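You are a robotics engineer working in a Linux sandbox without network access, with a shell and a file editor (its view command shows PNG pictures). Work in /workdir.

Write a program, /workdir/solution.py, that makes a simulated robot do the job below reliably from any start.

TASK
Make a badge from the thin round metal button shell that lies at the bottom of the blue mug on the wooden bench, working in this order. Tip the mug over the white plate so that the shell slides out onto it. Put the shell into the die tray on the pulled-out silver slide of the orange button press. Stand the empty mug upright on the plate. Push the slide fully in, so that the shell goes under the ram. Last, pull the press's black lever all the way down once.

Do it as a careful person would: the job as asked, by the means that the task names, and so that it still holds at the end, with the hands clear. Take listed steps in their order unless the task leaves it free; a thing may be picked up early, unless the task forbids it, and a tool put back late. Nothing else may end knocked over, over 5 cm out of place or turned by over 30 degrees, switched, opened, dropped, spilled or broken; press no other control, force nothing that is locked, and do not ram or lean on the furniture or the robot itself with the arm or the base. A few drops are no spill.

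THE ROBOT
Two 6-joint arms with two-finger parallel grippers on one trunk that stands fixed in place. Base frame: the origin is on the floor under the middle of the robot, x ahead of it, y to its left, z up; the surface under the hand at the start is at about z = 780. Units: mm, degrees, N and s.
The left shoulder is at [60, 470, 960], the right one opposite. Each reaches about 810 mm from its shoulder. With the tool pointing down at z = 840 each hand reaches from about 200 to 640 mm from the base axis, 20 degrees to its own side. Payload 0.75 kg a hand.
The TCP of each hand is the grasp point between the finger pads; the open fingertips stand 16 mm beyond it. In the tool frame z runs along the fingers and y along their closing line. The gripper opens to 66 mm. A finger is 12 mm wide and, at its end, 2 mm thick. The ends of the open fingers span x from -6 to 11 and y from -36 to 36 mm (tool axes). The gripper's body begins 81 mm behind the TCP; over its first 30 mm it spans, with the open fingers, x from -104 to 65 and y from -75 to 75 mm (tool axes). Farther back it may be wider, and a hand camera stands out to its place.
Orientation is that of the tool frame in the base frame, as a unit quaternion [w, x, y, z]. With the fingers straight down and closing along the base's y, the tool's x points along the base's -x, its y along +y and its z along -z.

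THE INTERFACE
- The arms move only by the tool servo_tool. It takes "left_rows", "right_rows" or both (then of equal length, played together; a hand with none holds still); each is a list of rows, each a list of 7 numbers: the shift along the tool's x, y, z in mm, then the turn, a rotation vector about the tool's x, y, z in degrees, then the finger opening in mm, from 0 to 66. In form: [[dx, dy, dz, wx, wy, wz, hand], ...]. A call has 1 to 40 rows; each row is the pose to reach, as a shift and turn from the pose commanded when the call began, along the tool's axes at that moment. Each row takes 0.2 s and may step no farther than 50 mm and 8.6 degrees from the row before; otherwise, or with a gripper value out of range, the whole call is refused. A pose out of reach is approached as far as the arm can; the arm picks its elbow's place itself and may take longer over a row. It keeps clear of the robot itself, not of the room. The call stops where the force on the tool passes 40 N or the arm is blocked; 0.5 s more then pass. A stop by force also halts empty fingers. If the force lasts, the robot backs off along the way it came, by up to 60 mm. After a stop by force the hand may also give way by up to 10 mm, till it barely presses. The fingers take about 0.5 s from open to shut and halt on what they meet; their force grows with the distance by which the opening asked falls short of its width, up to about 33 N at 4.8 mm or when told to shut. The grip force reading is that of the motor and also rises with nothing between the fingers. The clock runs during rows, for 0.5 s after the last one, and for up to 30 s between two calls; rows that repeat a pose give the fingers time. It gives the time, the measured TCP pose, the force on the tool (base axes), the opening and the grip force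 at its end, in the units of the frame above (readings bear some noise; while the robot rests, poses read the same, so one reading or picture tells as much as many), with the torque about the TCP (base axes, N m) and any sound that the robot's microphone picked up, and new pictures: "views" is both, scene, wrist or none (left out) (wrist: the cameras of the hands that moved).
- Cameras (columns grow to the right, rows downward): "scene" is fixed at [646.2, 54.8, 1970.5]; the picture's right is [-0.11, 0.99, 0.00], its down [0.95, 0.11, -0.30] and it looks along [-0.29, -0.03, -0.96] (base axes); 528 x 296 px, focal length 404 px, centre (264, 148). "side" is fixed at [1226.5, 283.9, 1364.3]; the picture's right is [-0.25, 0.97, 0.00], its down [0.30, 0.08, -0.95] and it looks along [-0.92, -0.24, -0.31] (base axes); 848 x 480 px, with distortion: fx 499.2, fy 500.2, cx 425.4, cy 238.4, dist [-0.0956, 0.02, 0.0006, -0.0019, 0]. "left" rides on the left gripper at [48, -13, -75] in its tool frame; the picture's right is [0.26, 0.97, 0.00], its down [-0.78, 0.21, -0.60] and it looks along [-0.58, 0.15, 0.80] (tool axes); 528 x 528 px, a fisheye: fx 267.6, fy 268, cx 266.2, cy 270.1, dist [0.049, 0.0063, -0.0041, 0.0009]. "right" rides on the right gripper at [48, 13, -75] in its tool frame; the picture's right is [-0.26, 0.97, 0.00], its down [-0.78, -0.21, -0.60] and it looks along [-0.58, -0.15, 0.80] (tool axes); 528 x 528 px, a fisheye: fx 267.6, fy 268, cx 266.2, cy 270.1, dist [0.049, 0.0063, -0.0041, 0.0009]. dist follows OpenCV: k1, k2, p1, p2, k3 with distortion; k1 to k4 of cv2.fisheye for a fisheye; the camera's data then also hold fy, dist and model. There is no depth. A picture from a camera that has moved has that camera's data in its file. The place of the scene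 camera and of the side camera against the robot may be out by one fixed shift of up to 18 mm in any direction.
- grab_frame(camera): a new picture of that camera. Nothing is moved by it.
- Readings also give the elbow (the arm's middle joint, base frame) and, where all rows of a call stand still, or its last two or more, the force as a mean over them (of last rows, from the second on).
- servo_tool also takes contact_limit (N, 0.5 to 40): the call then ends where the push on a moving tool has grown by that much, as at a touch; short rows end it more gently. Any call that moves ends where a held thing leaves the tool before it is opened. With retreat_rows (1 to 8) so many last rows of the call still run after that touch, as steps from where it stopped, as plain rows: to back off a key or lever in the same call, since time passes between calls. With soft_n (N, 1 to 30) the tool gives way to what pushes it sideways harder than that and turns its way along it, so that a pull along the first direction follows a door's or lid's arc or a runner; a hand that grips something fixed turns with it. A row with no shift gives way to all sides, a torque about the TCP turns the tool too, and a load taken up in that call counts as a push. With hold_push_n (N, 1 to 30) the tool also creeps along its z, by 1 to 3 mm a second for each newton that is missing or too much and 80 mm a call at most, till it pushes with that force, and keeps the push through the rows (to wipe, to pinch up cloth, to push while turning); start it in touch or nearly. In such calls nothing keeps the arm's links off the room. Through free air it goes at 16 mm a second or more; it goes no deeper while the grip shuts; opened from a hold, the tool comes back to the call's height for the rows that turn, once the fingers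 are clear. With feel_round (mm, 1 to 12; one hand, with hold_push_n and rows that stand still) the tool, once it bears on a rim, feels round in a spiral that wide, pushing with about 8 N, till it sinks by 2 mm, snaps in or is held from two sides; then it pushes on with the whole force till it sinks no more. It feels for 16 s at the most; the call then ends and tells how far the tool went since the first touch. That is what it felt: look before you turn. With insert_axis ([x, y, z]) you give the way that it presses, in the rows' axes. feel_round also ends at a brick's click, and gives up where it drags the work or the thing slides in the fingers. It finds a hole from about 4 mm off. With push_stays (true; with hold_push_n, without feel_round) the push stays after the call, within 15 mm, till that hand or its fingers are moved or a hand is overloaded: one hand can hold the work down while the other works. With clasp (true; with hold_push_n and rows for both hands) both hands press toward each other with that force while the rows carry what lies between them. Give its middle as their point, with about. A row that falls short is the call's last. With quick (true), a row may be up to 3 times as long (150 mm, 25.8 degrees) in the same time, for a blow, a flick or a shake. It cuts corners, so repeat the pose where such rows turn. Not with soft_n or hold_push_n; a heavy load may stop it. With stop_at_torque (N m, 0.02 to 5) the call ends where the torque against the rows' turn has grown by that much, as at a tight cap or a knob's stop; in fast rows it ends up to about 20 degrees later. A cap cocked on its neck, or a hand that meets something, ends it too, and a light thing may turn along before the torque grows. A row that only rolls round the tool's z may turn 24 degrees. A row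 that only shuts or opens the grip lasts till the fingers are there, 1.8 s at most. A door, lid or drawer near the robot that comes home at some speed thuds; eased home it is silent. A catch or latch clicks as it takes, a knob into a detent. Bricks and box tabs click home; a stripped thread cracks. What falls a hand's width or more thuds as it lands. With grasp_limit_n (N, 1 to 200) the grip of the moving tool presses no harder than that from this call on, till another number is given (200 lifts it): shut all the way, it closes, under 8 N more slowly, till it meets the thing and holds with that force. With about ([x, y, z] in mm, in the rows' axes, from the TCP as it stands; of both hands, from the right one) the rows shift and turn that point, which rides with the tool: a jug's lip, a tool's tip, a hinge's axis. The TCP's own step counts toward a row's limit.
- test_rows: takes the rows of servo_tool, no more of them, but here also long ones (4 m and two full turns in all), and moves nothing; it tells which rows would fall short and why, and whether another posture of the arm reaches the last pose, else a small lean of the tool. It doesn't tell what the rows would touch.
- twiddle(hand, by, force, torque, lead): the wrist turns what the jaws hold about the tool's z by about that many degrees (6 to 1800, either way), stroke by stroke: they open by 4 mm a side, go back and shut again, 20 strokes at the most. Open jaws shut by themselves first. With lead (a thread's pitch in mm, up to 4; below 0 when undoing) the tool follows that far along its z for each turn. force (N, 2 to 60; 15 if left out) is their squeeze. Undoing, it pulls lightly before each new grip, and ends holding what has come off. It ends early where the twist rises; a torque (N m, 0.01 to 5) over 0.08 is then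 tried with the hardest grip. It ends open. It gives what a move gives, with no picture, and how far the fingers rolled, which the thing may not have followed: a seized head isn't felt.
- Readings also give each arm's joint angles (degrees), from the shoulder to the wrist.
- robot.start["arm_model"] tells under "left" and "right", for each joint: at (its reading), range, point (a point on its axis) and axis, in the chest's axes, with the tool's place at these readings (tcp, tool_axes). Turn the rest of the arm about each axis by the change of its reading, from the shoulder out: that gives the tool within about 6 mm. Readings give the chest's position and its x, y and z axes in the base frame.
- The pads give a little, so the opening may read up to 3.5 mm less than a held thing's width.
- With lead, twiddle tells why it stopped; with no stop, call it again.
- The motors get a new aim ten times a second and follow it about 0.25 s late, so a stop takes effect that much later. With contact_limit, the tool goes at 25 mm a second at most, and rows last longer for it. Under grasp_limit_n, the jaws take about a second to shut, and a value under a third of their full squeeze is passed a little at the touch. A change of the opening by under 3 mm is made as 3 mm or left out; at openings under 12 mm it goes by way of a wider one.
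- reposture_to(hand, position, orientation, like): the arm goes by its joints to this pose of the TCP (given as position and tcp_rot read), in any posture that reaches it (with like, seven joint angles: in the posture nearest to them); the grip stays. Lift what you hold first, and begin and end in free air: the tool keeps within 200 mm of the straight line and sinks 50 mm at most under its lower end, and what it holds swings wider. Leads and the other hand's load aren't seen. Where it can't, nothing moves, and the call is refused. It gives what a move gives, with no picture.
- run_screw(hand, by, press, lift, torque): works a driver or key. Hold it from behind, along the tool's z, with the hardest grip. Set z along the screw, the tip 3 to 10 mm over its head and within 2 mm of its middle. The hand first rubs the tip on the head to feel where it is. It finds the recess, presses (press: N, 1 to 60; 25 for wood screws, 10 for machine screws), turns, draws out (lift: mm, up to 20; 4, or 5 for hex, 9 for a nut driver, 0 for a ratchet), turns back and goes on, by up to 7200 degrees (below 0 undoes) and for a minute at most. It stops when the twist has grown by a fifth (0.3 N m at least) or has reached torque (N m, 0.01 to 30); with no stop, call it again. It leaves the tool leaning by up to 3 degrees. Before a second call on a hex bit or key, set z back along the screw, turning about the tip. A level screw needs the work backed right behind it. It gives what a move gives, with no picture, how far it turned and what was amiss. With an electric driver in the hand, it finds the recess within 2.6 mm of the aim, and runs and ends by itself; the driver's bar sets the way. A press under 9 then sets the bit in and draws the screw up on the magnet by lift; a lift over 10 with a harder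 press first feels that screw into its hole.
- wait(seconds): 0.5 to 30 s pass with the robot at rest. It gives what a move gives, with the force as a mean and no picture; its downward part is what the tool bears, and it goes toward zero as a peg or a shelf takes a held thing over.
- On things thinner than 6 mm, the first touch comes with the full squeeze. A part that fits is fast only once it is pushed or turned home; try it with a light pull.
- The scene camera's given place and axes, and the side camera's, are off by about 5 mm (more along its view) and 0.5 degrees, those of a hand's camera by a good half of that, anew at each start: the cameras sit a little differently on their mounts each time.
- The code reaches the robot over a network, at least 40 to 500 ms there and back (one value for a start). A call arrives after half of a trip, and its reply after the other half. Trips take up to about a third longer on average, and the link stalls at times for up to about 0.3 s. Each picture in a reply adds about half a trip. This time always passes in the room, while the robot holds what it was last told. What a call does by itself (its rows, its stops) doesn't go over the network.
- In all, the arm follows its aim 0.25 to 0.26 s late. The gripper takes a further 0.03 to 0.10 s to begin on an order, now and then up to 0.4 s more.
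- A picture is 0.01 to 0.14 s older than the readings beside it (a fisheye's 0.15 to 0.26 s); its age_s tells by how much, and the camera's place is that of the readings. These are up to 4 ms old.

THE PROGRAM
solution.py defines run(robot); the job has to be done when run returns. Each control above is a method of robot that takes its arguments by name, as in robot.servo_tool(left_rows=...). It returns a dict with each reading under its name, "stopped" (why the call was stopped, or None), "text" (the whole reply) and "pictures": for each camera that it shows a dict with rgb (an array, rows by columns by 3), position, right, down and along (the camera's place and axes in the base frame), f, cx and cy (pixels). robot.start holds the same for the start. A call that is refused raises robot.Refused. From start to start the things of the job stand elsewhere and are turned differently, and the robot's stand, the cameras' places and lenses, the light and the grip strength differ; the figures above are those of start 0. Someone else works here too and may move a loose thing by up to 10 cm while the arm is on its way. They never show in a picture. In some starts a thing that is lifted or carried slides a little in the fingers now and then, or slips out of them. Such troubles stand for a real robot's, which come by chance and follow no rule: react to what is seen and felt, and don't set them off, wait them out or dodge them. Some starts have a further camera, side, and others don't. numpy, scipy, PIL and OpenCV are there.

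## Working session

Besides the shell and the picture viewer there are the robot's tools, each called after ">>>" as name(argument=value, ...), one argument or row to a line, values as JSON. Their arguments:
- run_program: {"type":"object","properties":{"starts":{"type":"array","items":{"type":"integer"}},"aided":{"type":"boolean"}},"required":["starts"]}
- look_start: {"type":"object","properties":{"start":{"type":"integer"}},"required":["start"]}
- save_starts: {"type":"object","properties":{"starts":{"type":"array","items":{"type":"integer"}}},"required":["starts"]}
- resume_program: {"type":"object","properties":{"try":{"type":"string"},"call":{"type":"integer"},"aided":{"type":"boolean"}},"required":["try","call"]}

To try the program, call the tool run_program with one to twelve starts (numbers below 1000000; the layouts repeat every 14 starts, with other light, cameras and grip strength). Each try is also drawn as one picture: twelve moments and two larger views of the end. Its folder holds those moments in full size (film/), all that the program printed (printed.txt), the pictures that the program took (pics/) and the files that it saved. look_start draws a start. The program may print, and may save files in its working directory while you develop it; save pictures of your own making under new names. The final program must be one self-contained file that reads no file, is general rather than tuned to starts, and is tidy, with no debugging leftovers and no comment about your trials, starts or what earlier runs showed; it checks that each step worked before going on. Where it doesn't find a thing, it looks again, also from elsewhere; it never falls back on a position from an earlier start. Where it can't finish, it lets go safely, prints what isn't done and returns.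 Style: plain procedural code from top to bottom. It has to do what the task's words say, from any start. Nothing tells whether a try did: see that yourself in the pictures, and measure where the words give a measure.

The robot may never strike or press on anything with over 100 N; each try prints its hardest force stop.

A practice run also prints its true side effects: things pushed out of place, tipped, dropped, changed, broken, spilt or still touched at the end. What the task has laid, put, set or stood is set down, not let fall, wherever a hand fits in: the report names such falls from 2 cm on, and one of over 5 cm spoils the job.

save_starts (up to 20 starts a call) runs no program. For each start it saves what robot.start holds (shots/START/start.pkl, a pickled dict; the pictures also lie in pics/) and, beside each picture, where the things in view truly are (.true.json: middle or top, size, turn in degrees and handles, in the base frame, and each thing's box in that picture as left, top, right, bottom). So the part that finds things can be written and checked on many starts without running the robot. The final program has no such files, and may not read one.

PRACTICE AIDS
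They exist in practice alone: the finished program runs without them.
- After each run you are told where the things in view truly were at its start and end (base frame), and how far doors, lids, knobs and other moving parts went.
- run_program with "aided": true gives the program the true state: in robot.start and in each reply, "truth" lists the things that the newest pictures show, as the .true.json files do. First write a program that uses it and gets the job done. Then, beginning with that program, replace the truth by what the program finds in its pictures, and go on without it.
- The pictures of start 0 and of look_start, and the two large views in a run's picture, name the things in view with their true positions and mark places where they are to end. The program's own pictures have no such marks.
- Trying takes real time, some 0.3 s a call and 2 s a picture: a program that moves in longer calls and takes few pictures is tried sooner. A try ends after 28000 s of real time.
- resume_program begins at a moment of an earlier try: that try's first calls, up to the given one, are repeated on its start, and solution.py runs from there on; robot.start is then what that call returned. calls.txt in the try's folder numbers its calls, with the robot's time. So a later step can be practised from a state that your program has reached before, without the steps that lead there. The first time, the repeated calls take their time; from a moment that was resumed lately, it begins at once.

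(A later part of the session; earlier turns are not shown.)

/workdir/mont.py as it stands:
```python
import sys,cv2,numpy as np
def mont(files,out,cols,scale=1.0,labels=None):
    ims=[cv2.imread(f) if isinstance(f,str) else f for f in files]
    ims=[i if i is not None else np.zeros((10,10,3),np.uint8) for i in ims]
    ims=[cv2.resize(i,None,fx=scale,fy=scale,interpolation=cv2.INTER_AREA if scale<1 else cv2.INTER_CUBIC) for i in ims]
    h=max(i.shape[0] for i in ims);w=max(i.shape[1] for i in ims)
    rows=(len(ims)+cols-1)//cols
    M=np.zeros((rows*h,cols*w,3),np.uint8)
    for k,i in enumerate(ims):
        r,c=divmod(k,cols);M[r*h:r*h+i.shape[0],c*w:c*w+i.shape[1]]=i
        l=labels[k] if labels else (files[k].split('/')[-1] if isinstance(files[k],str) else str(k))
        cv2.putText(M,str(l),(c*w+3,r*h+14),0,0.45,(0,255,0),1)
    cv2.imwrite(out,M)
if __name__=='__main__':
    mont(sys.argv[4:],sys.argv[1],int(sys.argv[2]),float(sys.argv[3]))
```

View /workdir/m.png

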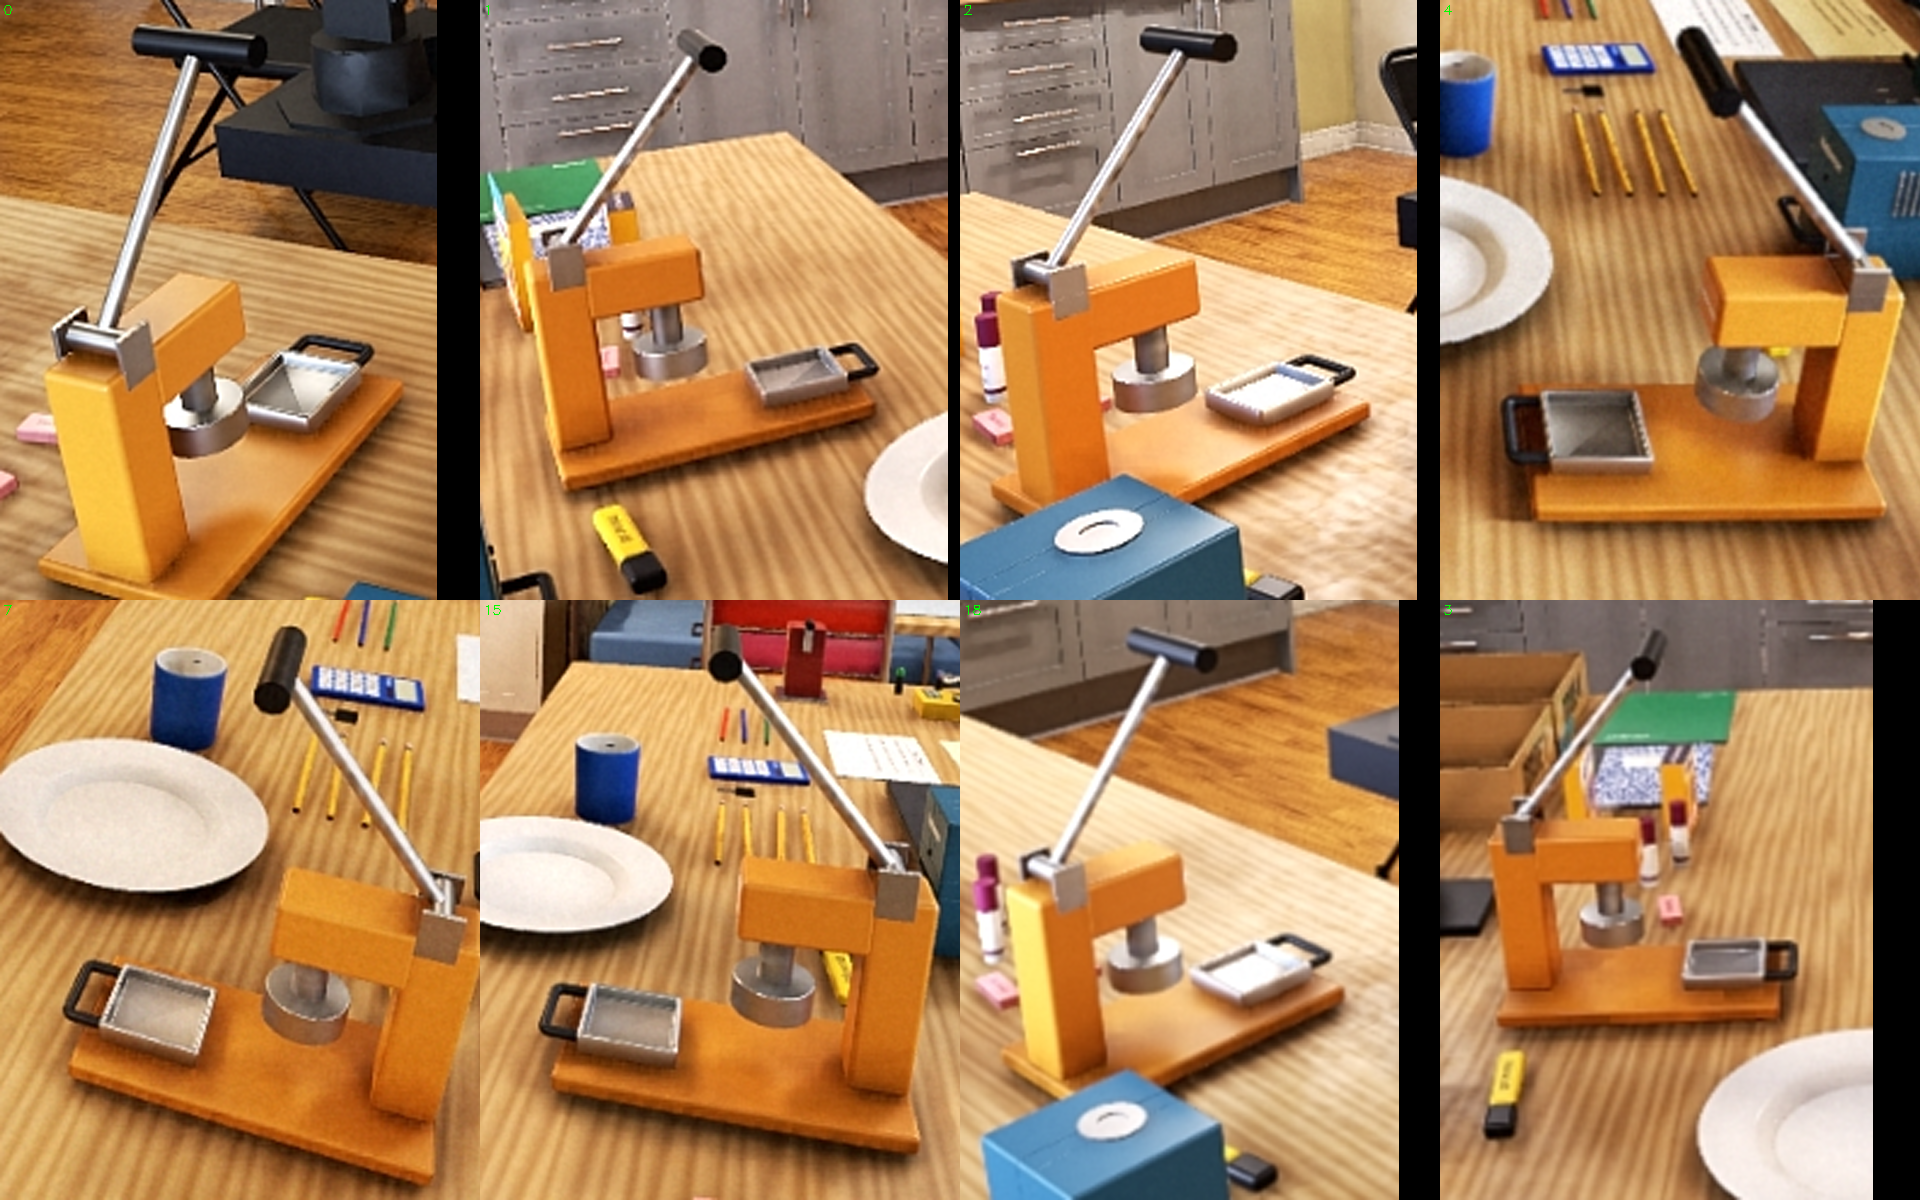

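```bash
mkdir -p /workdir/dev; cd /workdir/dev; cat > base.py <<'E'
import numpy as np, cv2, pickle, time
from scipy.spatial.transform import Rotation as Rot

def quat_R(q): return Rot.from_quat([q[1], q[2], q[3], q[0]]).as_matrix()
def R_quat(R):
    q = Rot.from_matrix(R).as_quat(); return [float(q[3]), float(q[0]), float(q[1]), float(q[2])]
def rv(v): return Rot.from_rotvec(np.radians(v)).as_matrix()
def vr(R): return np.degrees(Rot.from_matrix(R).as_rotvec())
DOWN = np.diag([-1., 1., -1.])
def aim(az, tilt, roll=0.):
    return rv([0, 0, az]) @ rv([0, -tilt, 0]) @ DOWN @ rv([0, 0, roll])
S = {}
LOG = []
def begin(robot):
    S['robot'] = robot
    S['last'] = robot.start
    for h in ('left', 'right'):
        S[h] = dict(p=np.array(robot.start[h + '_position'], float), R=quat_R(robot.start[h + '_tcp_rot']), g=robot.start[h + '_finger_gap'])
def pose(h):
    r = S['last']; return np.array(r[h + '_position'], float), quat_R(r[h + '_tcp_rot'])
def rec(tag, r):
    LOG.append((tag, r, {h: dict(S[h]) for h in ('left', 'right')}))
def save():
    pickle.dump(LOG, open('log.pkl', 'wb'))
def path(p0, R0, p1, R1, step, turn):
    w = vr(R0.T @ R1)
    n = int(max(1, np.ceil(np.linalg.norm(p1 - p0) / step), np.ceil(np.linalg.norm(w) / turn)))
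    return [(p0 + (p1 - p0) * k / n, R0 @ rv(w * k / n)) for k in range(1, n + 1)]
def play(h, poses, g=None, views='none', tag='', **kw):
    a = S[h]
    if g is not None: a['g'] = g
    for i in range(0, len(poses), 40):
        part = poses[i:i + 40]
        rows = [[*map(float, a['R'].T @ (p - a['p'])), *map(float, vr(a['R'].T @ R)), float(a['g'])] for p, R in part]
        r = S['robot'].servo_tool(**{h + '_rows': rows}, views=views if i + 40 >= len(poses) else 'none', **kw)
        S['last'] = r
        a['p'], a['R'] = part[-1]
        p, R = pose(h)
        print(f"[{tag}] t={r['t']} {h} cmd {a['p'].round(1)} err {(p - a['p']).round(1)} rot {vr(R @ a['R'].T).round(1)} F {r[h + '_contact_force']} gap {r[h + '_finger_gap']} gf {r[h+'_finger_force']} q {r[h + '_joint angles']} stop {r['stopped']}")
        rec(tag, r)
        if r['stopped']:
            print(r['text'])
            a['p'], a['R'] = p, R
            break
    return r
def move(h, p=None, R=None, g=None, step=30., turn=7., hold=0, **kw):
    a = S[h]
    p = a['p'] if p is None else np.array(p, float)
    R = a['R'] if R is None else R
    return play(h, path(a['p'], a['R'], p, R, step, turn) + [(p, R)] * hold, g, **kw)
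def grab(cam, tag=''):
    r = S['robot'].grab_frame(camera=cam); rec(tag, r); return r
def truth(r=None):
    r = r or S['last']
    return {t['name']: t for t in r['truth']}
E
cat > e1.py <<'E'
def run(robot):
    begin(robot)
    print(robot.start['truth'])
    T = truth(robot.start)
    mug = np.array(T['button shell']['centre']); pl = np.array(T['dinner plate']['centre']); tr = np.array(T['button press die slide inside']['top'])
    r = move('left', [mug[0] - 20, mug[1] + 60, 1020], aim(-60, 10), views='wrist', hold=2, tag='mug1')
    print(r['text']); print({k: v for k, v in r.items() if k not in ('text', 'pictures')})
    r = move('left', [mug[0], mug[1] + 130, 930], aim(-90, 30), views='wrist', hold=2, tag='mug2')
    r = move('left', [mug[0], mug[1] + 150, 880], aim(-90, 50), views='both', hold=2, tag='mug3')
    r = move('left', [mug[0], mug[1] + 105, 860], aim(-90, 50), views='wrist', hold=2, tag='mug4')
    r = move('left', [mug[0] - 80, mug[1] + 60, 900], aim(-30, 40), views='wrist', hold=2, tag='mug5')
    r = move('right', [tr[0] - 150, tr[1] - 60, 1000], aim(20, 20), views='wrist', hold=2, tag='pr1')
    r = move('right', [tr[0] - 60, tr[1] - 20, 900], aim(25, 25), views='wrist', hold=2, tag='pr2')
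    r = move('right', [tr[0] - 5, tr[1] - 5, 860], aim(35, 30), views='both', hold=2, tag='pr3')
    r = move('right', [tr[0] - 100, tr[1] + 20, 920], aim(35, 30), hold=0, tag='')
    r = move('right', [pl[0] - 40, pl[1] - 50, 920], aim(50, 30), views='wrist', hold=2, tag='pl1')
    r = move('right', [pl[0], pl[1], 840], aim(50, 30), views='both', hold=2, tag='pl2')
    r = move('right', None, None, g=0, views='wrist', hold=3, tag='pl3')
    r = grab('side'); print(r['text'], r.keys())
    save()
E
cat base.py e1.py > ../solution.py
```

```text
(no output)
```

>>> run_program(
  starts=[0],
  aided=true,
)

```text
start 0: the program ran to its end; ended at 28 s after 13 calls; force stops 0; side effects: none; picture: runs/002_start0/film.png
truly, at the start (base frame, mm): mug middle [470.0, 248.0, 827.0], turned 90.0 degrees; dinner plate middle [422.0, 12.0, 792.0], turned -3.0 degrees; button shell middle [470.0, 230.0, 790.0], turned 90.0 degrees; button press die slide inside top [550.0, -250.0, 807.0], turned -90.0 degrees; button press die slide middle [541.0, -250.0, 808.0], slid to 100.0 (shut 0.0, open 100.0); button press lever middle [632.0, -250.0, 1065.0], turned to -0.0 degrees (shut 0.0, open 48.0)
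truly, at the end (base frame, mm): mug middle [470.0, 248.0, 827.0], turned 90.0 degrees; dinner plate middle [422.0, 12.0, 792.0], turned -3.0 degrees; button shell middle [470.0, 230.0, 790.0], turned 90.0 degrees; button press die slide inside top [550.0, -250.0, 807.0], turned -90.0 degrees; button press die slide middle [541.0, -250.0, 808.0], slid to 100.0 (shut 0.0, open 100.0); button press lever middle [632.0, -250.0, 1065.0], turned to -0.0 degrees (shut 0.0, open 48.0); pencil middle [611.0, 214.0, 783.0], turned -52.0 degrees; cupboard key middle [630.0, 357.0, 782.0], turned 180.0 degrees; pencil middle [643.0, 214.0, 783.0], turned 89.0 degrees; highlighter middle [720.0, -78.0, 787.0], turned 96.0 degrees; pencil middle [682.0, 214.0, 783.0], turned 95.0 degrees; pocket calculator middle [660.0, 440.0, 785.0], turned -86.0 degrees; button press ram middle [650.0, -250.0, 874.0], slid to 0.0 (shut 0.0, open 35.0); pencil middle [713.0, 214.0, 783.0], turned 82.0 degrees; button press middle [625.0, -250.0, 875.0], turned -90.0 degrees; electric pencil sharpener shavings drawer middle [833.0, 20.0, 808.0], slid to 0.0 (shut 0.0, open 55.0)
truly, parts that move: button press die slide slides from 0 (shut) to 100 (open) mm: 100 at the start, 100 to 100 on the way, 100 at the end; button press lever turns from 0 (shut) to 48 (open) degrees: -0 at the start, -0 to -0 on the way, -0 at the end; button press ram slides from 0 (shut) to 35 (open) mm: 0 at the start, 0 to 0 on the way, 0 at the end; electric pencil sharpener shavings drawer slides from 0 (shut) to 55 (open) mm: 0 at the start, 0 to 0 on the way, 0 at the end
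: [643.0, 214.0, 783.0], 'size': [7.0, 8.0, 189.0], 'yaw': 89.0, 'tilt': 90, 'foot_top_z': [780.0, 787.0]}, {'name': 'pencil', 'centre': [682.0, 214.0, 783.0], 'size': [7.0, 8.0, 189.0], 'yaw': 95.0, 'tilt': 90, 'foot_top_z': [780.0, 787.0]}, {'name': 'pocket calculator', 'centre': [660.0, 440.0, 785.0], 'size': [74.0, 135.0, 11.0], 'yaw': -86.0, 'tilt': 0, 'foot_top_z': [780.0, 791.0]}, {'name': 'pencil', 'centre': [713.0, 214.0, 783.0], 'size': [7.0, 8.0, 189.0], 'yaw': 82.0, 'tilt': 90, 'foot_top_z': [780.0, 787.0]}]}
[mug2] t=5.6 left cmd [470. 360. 930.] err [ 1.7 -0.4  3.9] rot [ 0.3 -0.8 -0. ] F [0.6, -0.8, 4.1] gap 66.0 gf 0.1 q [1.6, 15.3, 0.0, 99.5, 32.4, 67.0, -102.1] stop None
[mug3] t=7.4 left cmd [470. 380. 880.] err [2.3 0.2 3.1] rot [ 0.6 -0.7 -0.1] F [-1.2, -1.1, 4.1] gap 66.0 gf 0.1 q [-8.5, 25.8, 0.0, 103.8, 52.8, 70.5, -126.9] stop None
[mug4] t=9.1 left cmd [470. 335. 860.] err [2.5 1.6 3.5] rot [ 0.4 -0.7 -0.1] F [2.5, 0.9, 5.3] gap 66.0 gf 0.2 q [-2.6, 27.8, 0.0, 105.3, 57.1, 65.0, -127.2] stop None
[mug5] t=11.7 left cmd [390. 290. 900.] err [ 4.   3.4 -9. ] rot [-0.2  1.  -1.8] F [13.6, -5.7, -4.1] gap 66.0 gf 0.0 q [25.5, -2.8, 0.0, 139.0, 42.2, 6.6, -46.5] stop None
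[pr1] t=14.7 right cmd [ 400. -310. 1000.] err [ 0.4 -1.1  4.9] rot [-0.1 -0.6 -0.2] F [0.8, -1.0, 7.2] gap 66.0 gf 0.0 q [26.4, -8.4, 0.0, 112.6, -3.0, 55.5, 7.6] stop None
[pr2] t=16.9 right cmd [ 490. -270.  900.] err [-3.6 -1.5 -0.3] rot [-0.4  0.6 -0.2] F [-10.9, -4.8, 2.0] gap 66.0 gf 0.0 q [25.1, 14.1, 0.0, 106.9, -0.6, 34.7, 0.7] stop None
[pr3] t=18.7 right cmd [ 545. -255.  860.] err [-3.  -0.9  0.3] rot [-0.5  0.3  0.1] F [-11.2, -3.0, 3.4] gap 66.0 gf 0.1 q [21.5, 25.8, 0.0, 98.8, 14.1, 27.3, -24.6] stop None
[] t=20.4 right cmd [ 450. -230.  920.] err [  2.6  -1.3 -11.4] rot [-0.9  0.8 -0.1] F [12.7, 7.3, -4.9] gap 66.0 gf 0.1 q [30.5, 10.0, 0.0, 112.6, 3.8, 28.8, -7.4] stop None
[pl1] t=22.9 right cmd [382. -38. 920.] err [ 0.5 -4.2 -1.9] rot [-0.3 -0.1 -0.3] F [-9.0, -13.4, -1.7] gap 66.0 gf 0.1 q [53.9, 21.3, 0.0, 93.5, -4.1, 35.6, 6.8] stop None
[pl2] t=24.9 right cmd [422.  12. 840.] err [-1.9 -3.4 -4.2] rot [-0.9  0.3 -0.2] F [-10.7, -13.6, 3.4] gap 66.0 gf 0.1 q [53.8, 39.8, 0.0, 78.4, -4.2, 32.8, 6.8] stop None
[pl3] t=27.0 right cmd [422.  12. 840.] err [-0.1 -3.  -2.7] rot [-1.  -0.1 -0.2] F [-10.8, -14.6, 2.3] gap 0.0 gf 25.6 q [53.8, 39.9, 0.0, 78.2, -4.6, 32.9, 6.8] stop None
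taken dict_keys(['stopped', 'text', 'taken', 'truth', 'pictures'])
```

```bash
cd /workdir; ls runs/002_start0 runs/002_start0/pics runs/002_start0/film; cut -c1-1200 runs/002_start0/printed.txt | sed -n 2,24p; cat runs/002_start0/calls.txt | cut -c1-200 | head; python3 mont.py m.png 4 0.9 $(ls runs/002_start0/pics/*_left.png runs/002_start0/pics/*_right.png | grep -v 000_ | sort)
```

```text
runs/002_start0:
calls.txt
film
film.png
log.pkl
pics
printed.txt
solution.py

runs/002_start0/film:
00_0s.png
01_6s.png
02_6s.png
03_7s.png
04_7s.png
05_15s.png
06_15s.png
07_19s.png
08_19s.png
09_25s.png
10_25s.png
11_28s.png

runs/002_start0/pics:
000_left.json
000_left.png
000_right.json
000_right.png
000_scene.json
000_scene.png
000_side.json
000_side.png
001_left.json
001_left.png
002_left.json
002_left.png
004_left.json
004_left.png
004_scene.json
004_scene.png
005_left.json
005_left.png
006_left.json
006_left.png
007_right.json
007_right.png
009_right.json
009_right.png
010_right.json
010_right.png
010_scene.json
010_scene.png
012_right.json
012_right.png
013_right.json
013_right.png
013_scene.json
013_scene.png
014_right.json
014_right.png
015_side.json
015_side.png
[mug1] t=3.0 left cmd [ 450.  290. 1020.] err [-2.3  1.6  1.1] rot [0.5 0.3 0.3] F [-8.6, 4.0, -1.8] gap 66.0 gf 0.1 q [22.0, 8.2, 0.0, 87.6, 5.9, 76.8, -38.7] stop None
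t: 3.0
left_position: [447.7, 291.6, 1021.1]
left_tcp_rot: [0.071, 0.496, 0.864, -0.041]
left_contact_force: [-8.6, 4.0, -1.8]
left_mean force: [-11.7, 5.02, -3.37]
left_moment: [0.22, 0.27, 0.02]
left_finger_gap: 66.0
left_finger_force: 0.1
left_joint angles: [22.0, 8.2, 0.0, 87.6, 5.9, 76.8, -38.7]
left_elbow: [154.1, 432.0, 1247.9]
right_position: [300.3, -470.3, 1158.6]
right_tcp_rot: [-0.003, -0.002, 1.0, -0.001]
right_contact_force: [-0.4, 0.1, -1.4]
right_mean force: [-0.32, 0.54, -1.27]
right_moment: [-0.03, -0.25, -0.03]
right_finger_gap: 66.0
right_finger_force: 0.1
right_joint angles: [0.0, -19.3, 0.0, 90.7, -0.1, 108.9, -0.2]
right_elbow: [17.0, -470.0, 1263.0]
left joints allow a turn about the tool's z of: [130.0, -210.0]
chest position: [-0.1, -0.0, 960.0]
chest axes: [[1.0, 0.0, 0.0], [0.0, 1.0, 0.0], [0.0, 0.0, 1.0]]
1 3.0 s servo_tool
2 5.6 s servo_tool
3 7.4 s servo_tool
4 9.1 s servo_tool
5 11.7 s servo_tool
6 14.7 s servo_tool
7 16.9 s servo_tool
8 18.7 s servo_tool
9 20.4 s servo_tool
10 22.9 s servo_tool
```

View /workdir/m.png

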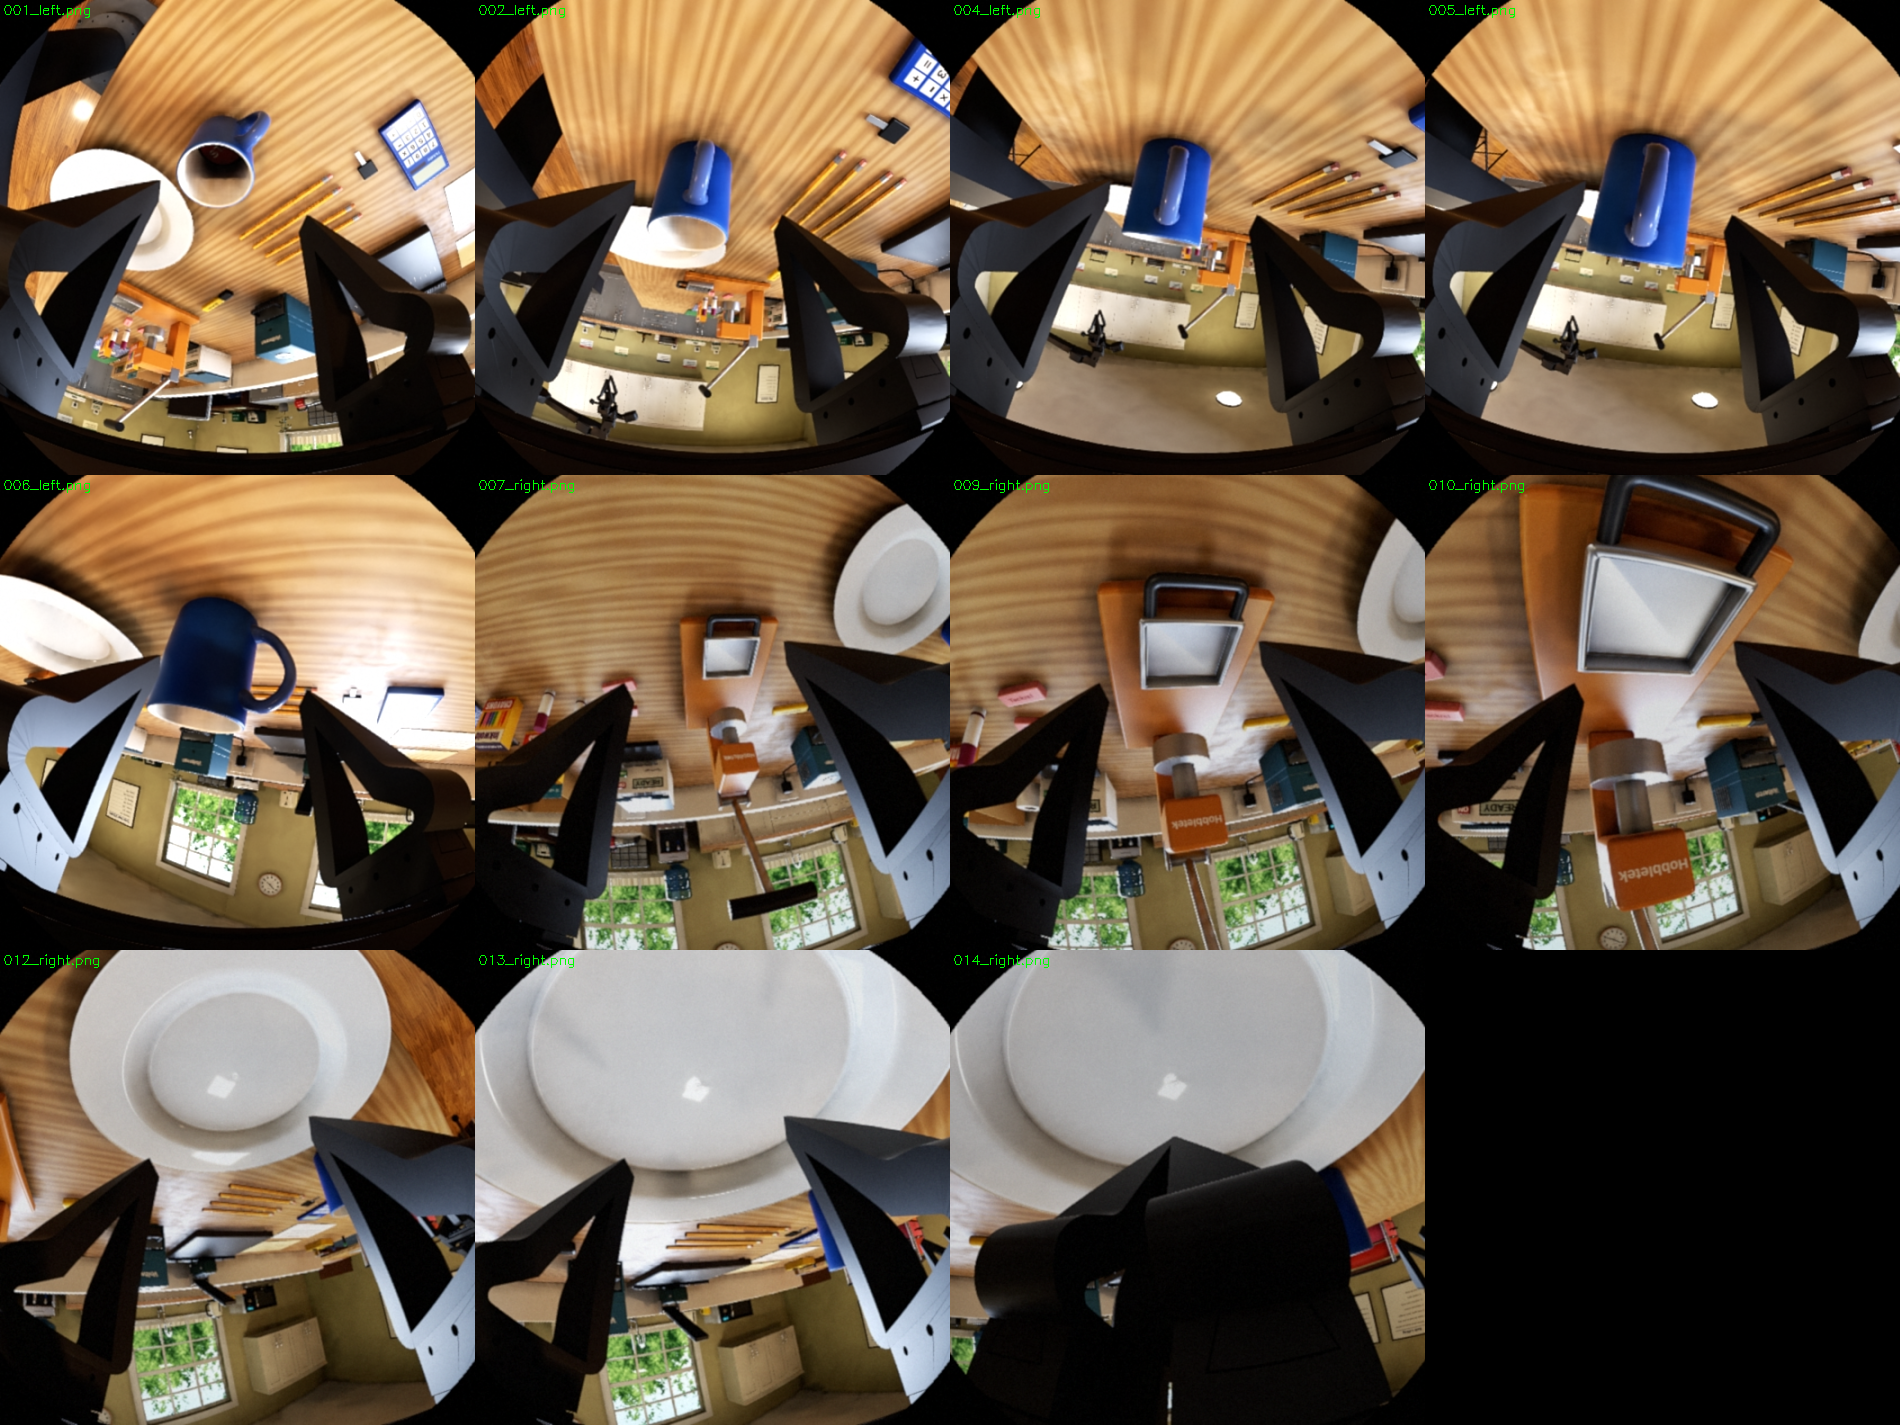

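```bash
cd /workdir/dev; cat > cam.py <<'E'
def cam_axes(pic):
    A = np.column_stack([pic['right'], pic['down'], pic['along']])
    U, _, Vt = np.linalg.svd(A)
    return np.array(pic['position'], float), U @ Vt

def to_pixels(pic, Q):
    Q = np.atleast_2d(Q)
    k = pic.get('dist')
    if pic.get('model') == 'fisheye':
        r = np.hypot(Q[:, 0], Q[:, 1]) + 1e-9
        t = np.arctan2(r, Q[:, 2])
        s = t * (1 + k[0] * t**2 + k[1] * t**4 + k[2] * t**6 + k[3] * t**8) / r
        x, y = Q[:, 0] * s, Q[:, 1] * s
    else:
        x, y = Q[:, 0] / Q[:, 2], Q[:, 1] / Q[:, 2]
        if k is not None:
            r2 = x * x + y * y
            s = 1 + k[0] * r2 + k[1] * r2**2 + k[4] * r2**3
            x, y = x * s + 2 * k[2] * x * y + k[3] * (r2 + 2 * x * x), y * s + k[2] * (r2 + 2 * y * y) + 2 * k[3] * x * y
    return np.column_stack([pic['f'] * x + pic['cx'], pic.get('fy', pic['f']) * y + pic['cy']])

def project(pic, P, view=None):
    c, A = view or cam_axes(pic)
    return to_pixels(pic, (np.atleast_2d(P) - c) @ A)

def to_rays(pic, uv):
    uv = np.atleast_2d(np.asarray(uv, float))
    x, y = (uv[:, 0] - pic['cx']) / pic['f'], (uv[:, 1] - pic['cy']) / pic.get('fy', pic['f'])
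    k = pic.get('dist')
    if pic.get('model') == 'fisheye':
        d = np.hypot(x, y) + 1e-9
        t = d.copy()
        for _ in range(10):
            t = d / (1 + k[0] * t**2 + k[1] * t**4 + k[2] * t**6 + k[3] * t**8)
        return np.column_stack([x / d * np.sin(t), y / d * np.sin(t), np.cos(t)])
    if k is not None:
        x, y = cv2.undistortPoints(np.column_stack([x, y])[:, None], np.eye(3), np.asarray(k, float))[:, 0].T
    D = np.column_stack([x, y, np.ones_like(x)])
    return D / np.linalg.norm(D, axis=1)[:, None]

def on_level(pic, uv, z, view=None):
    c, A = view or cam_axes(pic)
    D = to_rays(pic, uv) @ A.T
    return c + D * ((z - c[2]) / D[:, 2])[:, None]

def circle(c, r, n=72):
    a = np.linspace(0, 2 * np.pi, n, endpoint=False)
    return np.asarray(c, float) + r * np.column_stack([np.cos(a), np.sin(a), 0 * a])
E
cat > tools.py <<'E'
import sys; sys.path.insert(0,'/workdir')
exec(open('/workdir/dev/base.py').read()); exec(open('/workdir/dev/cam.py').read())
from mont import mont
import glob,json
def load(run):
    d=glob.glob(f'/workdir/runs/{run:03d}_*')[0]
    return pickle.load(open(d+'/log.pkl','rb'))
def big(pic,k=2):
    return cv2.resize(np.ascontiguousarray(pic['rgb'][...,::-1]),None,fx=k,fy=k,interpolation=cv2.INTER_CUBIC)
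def draw(im,uv,col=(0,255,0),k=2,r=1):
    for u,v in uv:
        if np.isfinite(u+v) and abs(u)<3000 and abs(v)<3000: cv2.circle(im,(int(round((u+.5)*k-.5)),int(round((v+.5)*k-.5))),r,col,-1)
def seg(a,b,n=20):
    return np.linspace(a,b,n)
def rect(c,w,h,n=12):
    c=np.array(c,float);P=[c+[sx*w/2,sy*h/2,0] for sx,sy in((1,1),(-1,1),(-1,-1),(1,-1))]
    return np.vstack([seg(P[i],P[(i+1)%4],n) for i in range(4)])
E
cat > a1.py <<'E'
from tools import *
L=load(2)
ims=[]
for tag,r,c in L:
    for cam in('left','right'):
        if cam in r['pictures'] and tag in('mug1','mug5','pr1','pr3','pl1','pl3'):
            pic=r['pictures'][cam];im=big(pic)
            P=np.vstack([circle([470,230,875],39),circle([470,230,780],39),circle([422,12,805],134),rect([550,-250,807],64,64),seg([598,-300,1105],[598,-200,1105])])
            draw(im,project(pic,P),r=2)
            p=np.array(r[cam+'_position']);R=quat_R(r[cam+'_tcp_rot']);g=r[cam+'_finger_gap']/2
            F=np.array([[x,s*g,z] for s in(-1,1) for x in(-6,0,6) for z in (0,16)])
            draw(im,project(pic,p+F@R.T),(0,0,255),r=3)
            C,A=cam_axes(pic);print(tag,R.T@(C-p),(R.T@A).round(3).tolist())
            ims.append(im)
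mont(ims,'/workdir/m.png',3,0.62)
E
python3 a1.py
```

```text
mug1 [ 47.7993433  -13.4275433  -74.61275937] [[0.257, -0.776, -0.576], [0.966, 0.205, 0.155], [-0.002, -0.597, 0.802]]
mug5 [ 47.86893501 -13.58754493 -74.59761179] [[0.255, -0.777, -0.576], [0.967, 0.204, 0.154], [-0.002, -0.596, 0.803]]
pr1 [ 48.70073528  12.60714901 -75.23222831] [[-0.255, -0.776, -0.577], [0.967, -0.206, -0.15], [-0.003, -0.596, 0.803]]
pr3 [ 48.80595507  12.99934601 -74.7181086 ] [[-0.256, -0.774, -0.579], [0.967, -0.206, -0.152], [-0.001, -0.598, 0.801]]
pl1 [ 48.12700634  13.12483523 -75.56215958] [[-0.256, -0.776, -0.576], [0.967, -0.206, -0.152], [-0.0, -0.596, 0.803]]
pl3 [ 48.46714969  12.86248762 -74.74591503] [[-0.254, -0.775, -0.579], [0.967, -0.205, -0.15], [-0.002, -0.598, 0.802]]
```

View /workdir/m.png

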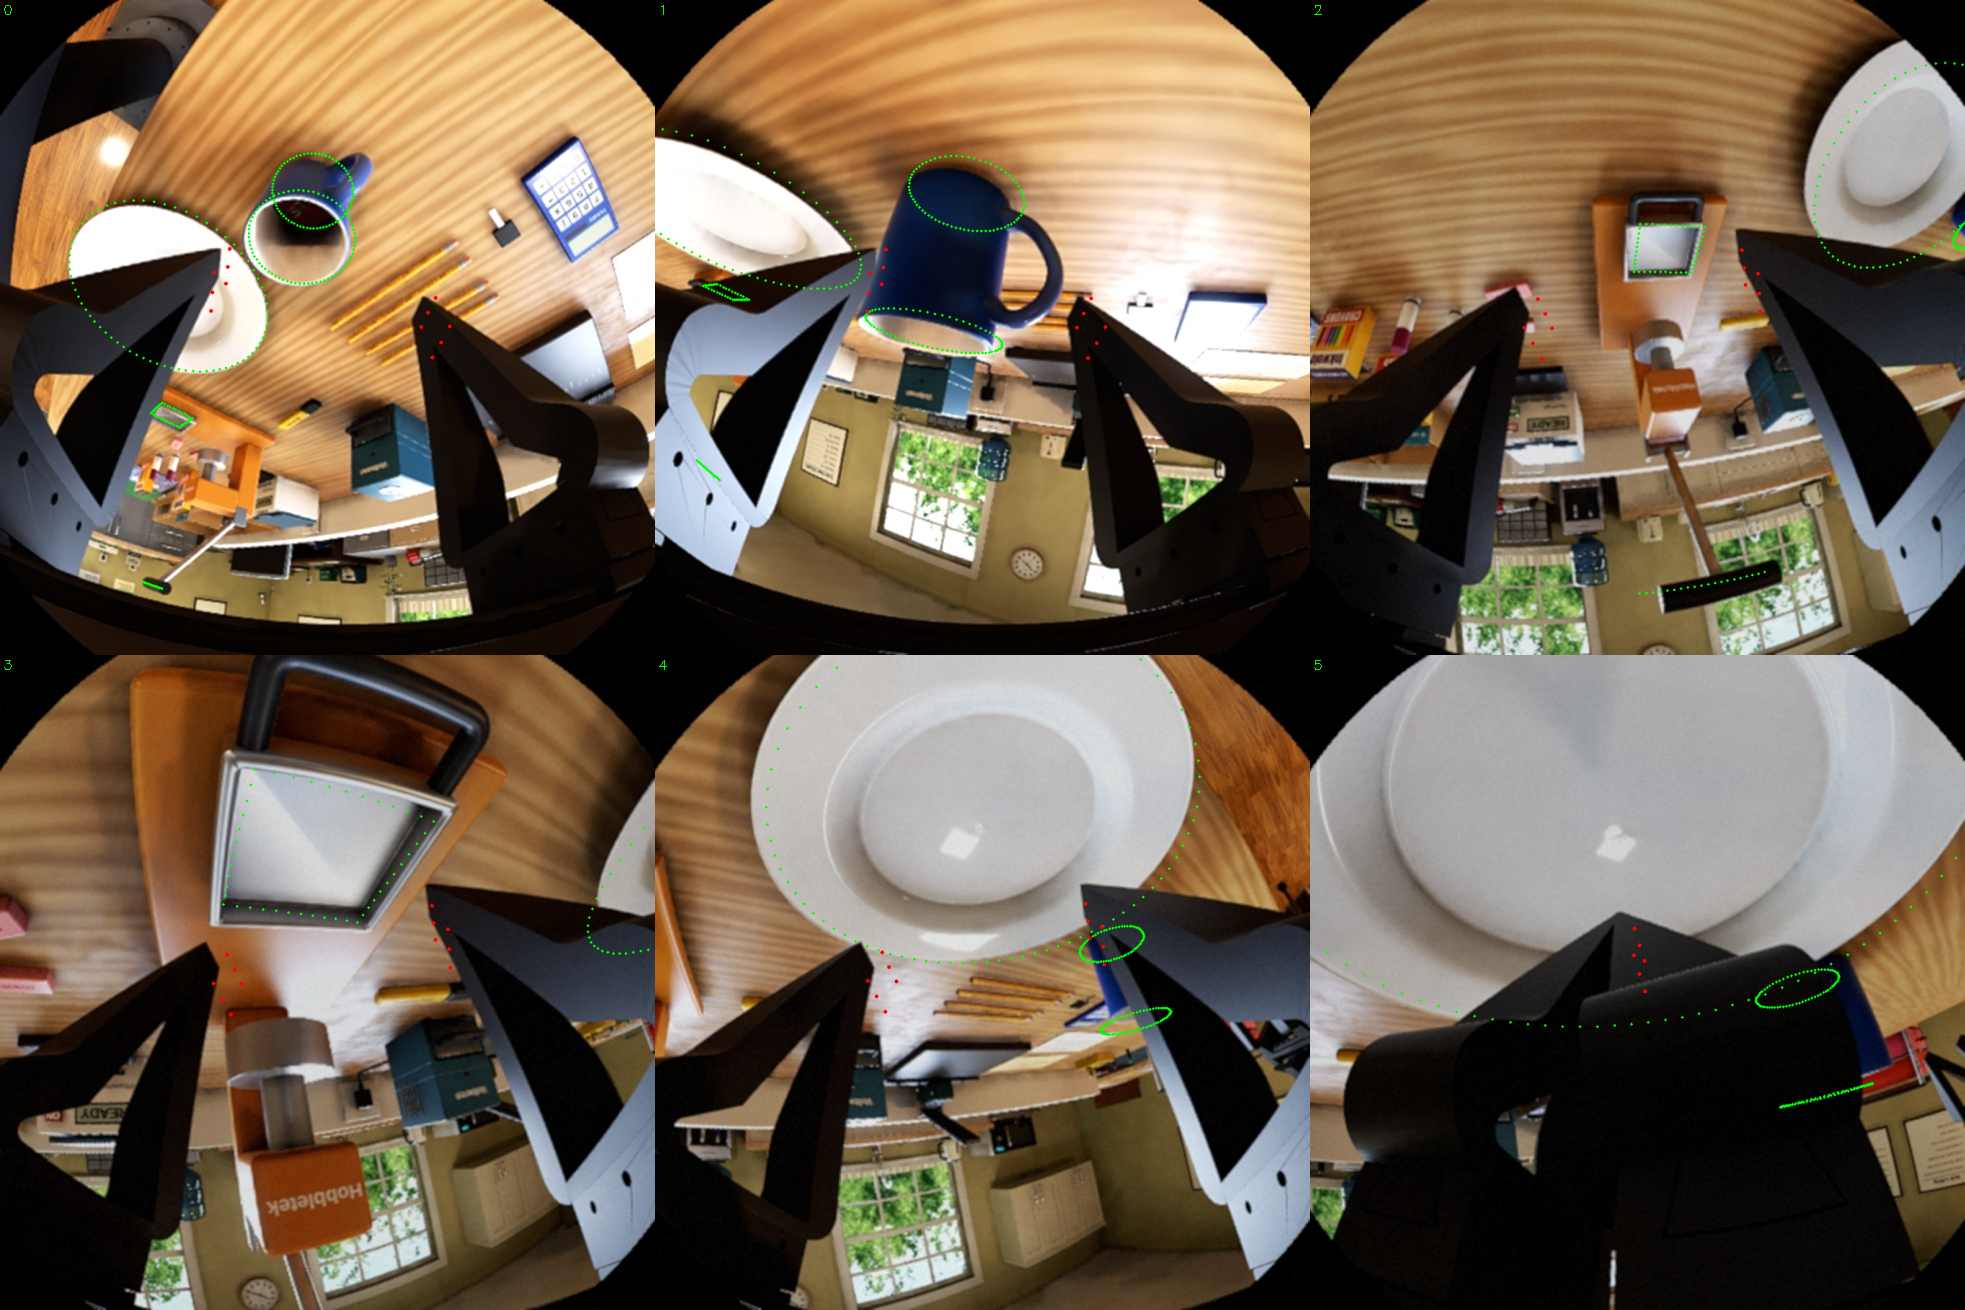

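```bash
cd /workdir/dev; cat > a2.py <<'E'
from tools import *
L=load(2)
D={t:r for t,r,c in L}
a=big(D['mug5']['pictures']['left'],4)[4*120:4*310,4*150:4*350]
b=big(D['mug1']['pictures']['left'],6)[6*115:6*240,6*185:6*315]
c=big(D['mug4']['pictures']['left'],4)[4*130:4*320,4*160:4*360]
f=cv2.imread('/workdir/runs/002_start0/film/04_7s.png');print(f.shape)
mont([a,b,c,f[:760,:800]],'/workdir/m.png',2,0.9)
E
python3 a2.py
```

```text
(400, 640, 3)
```

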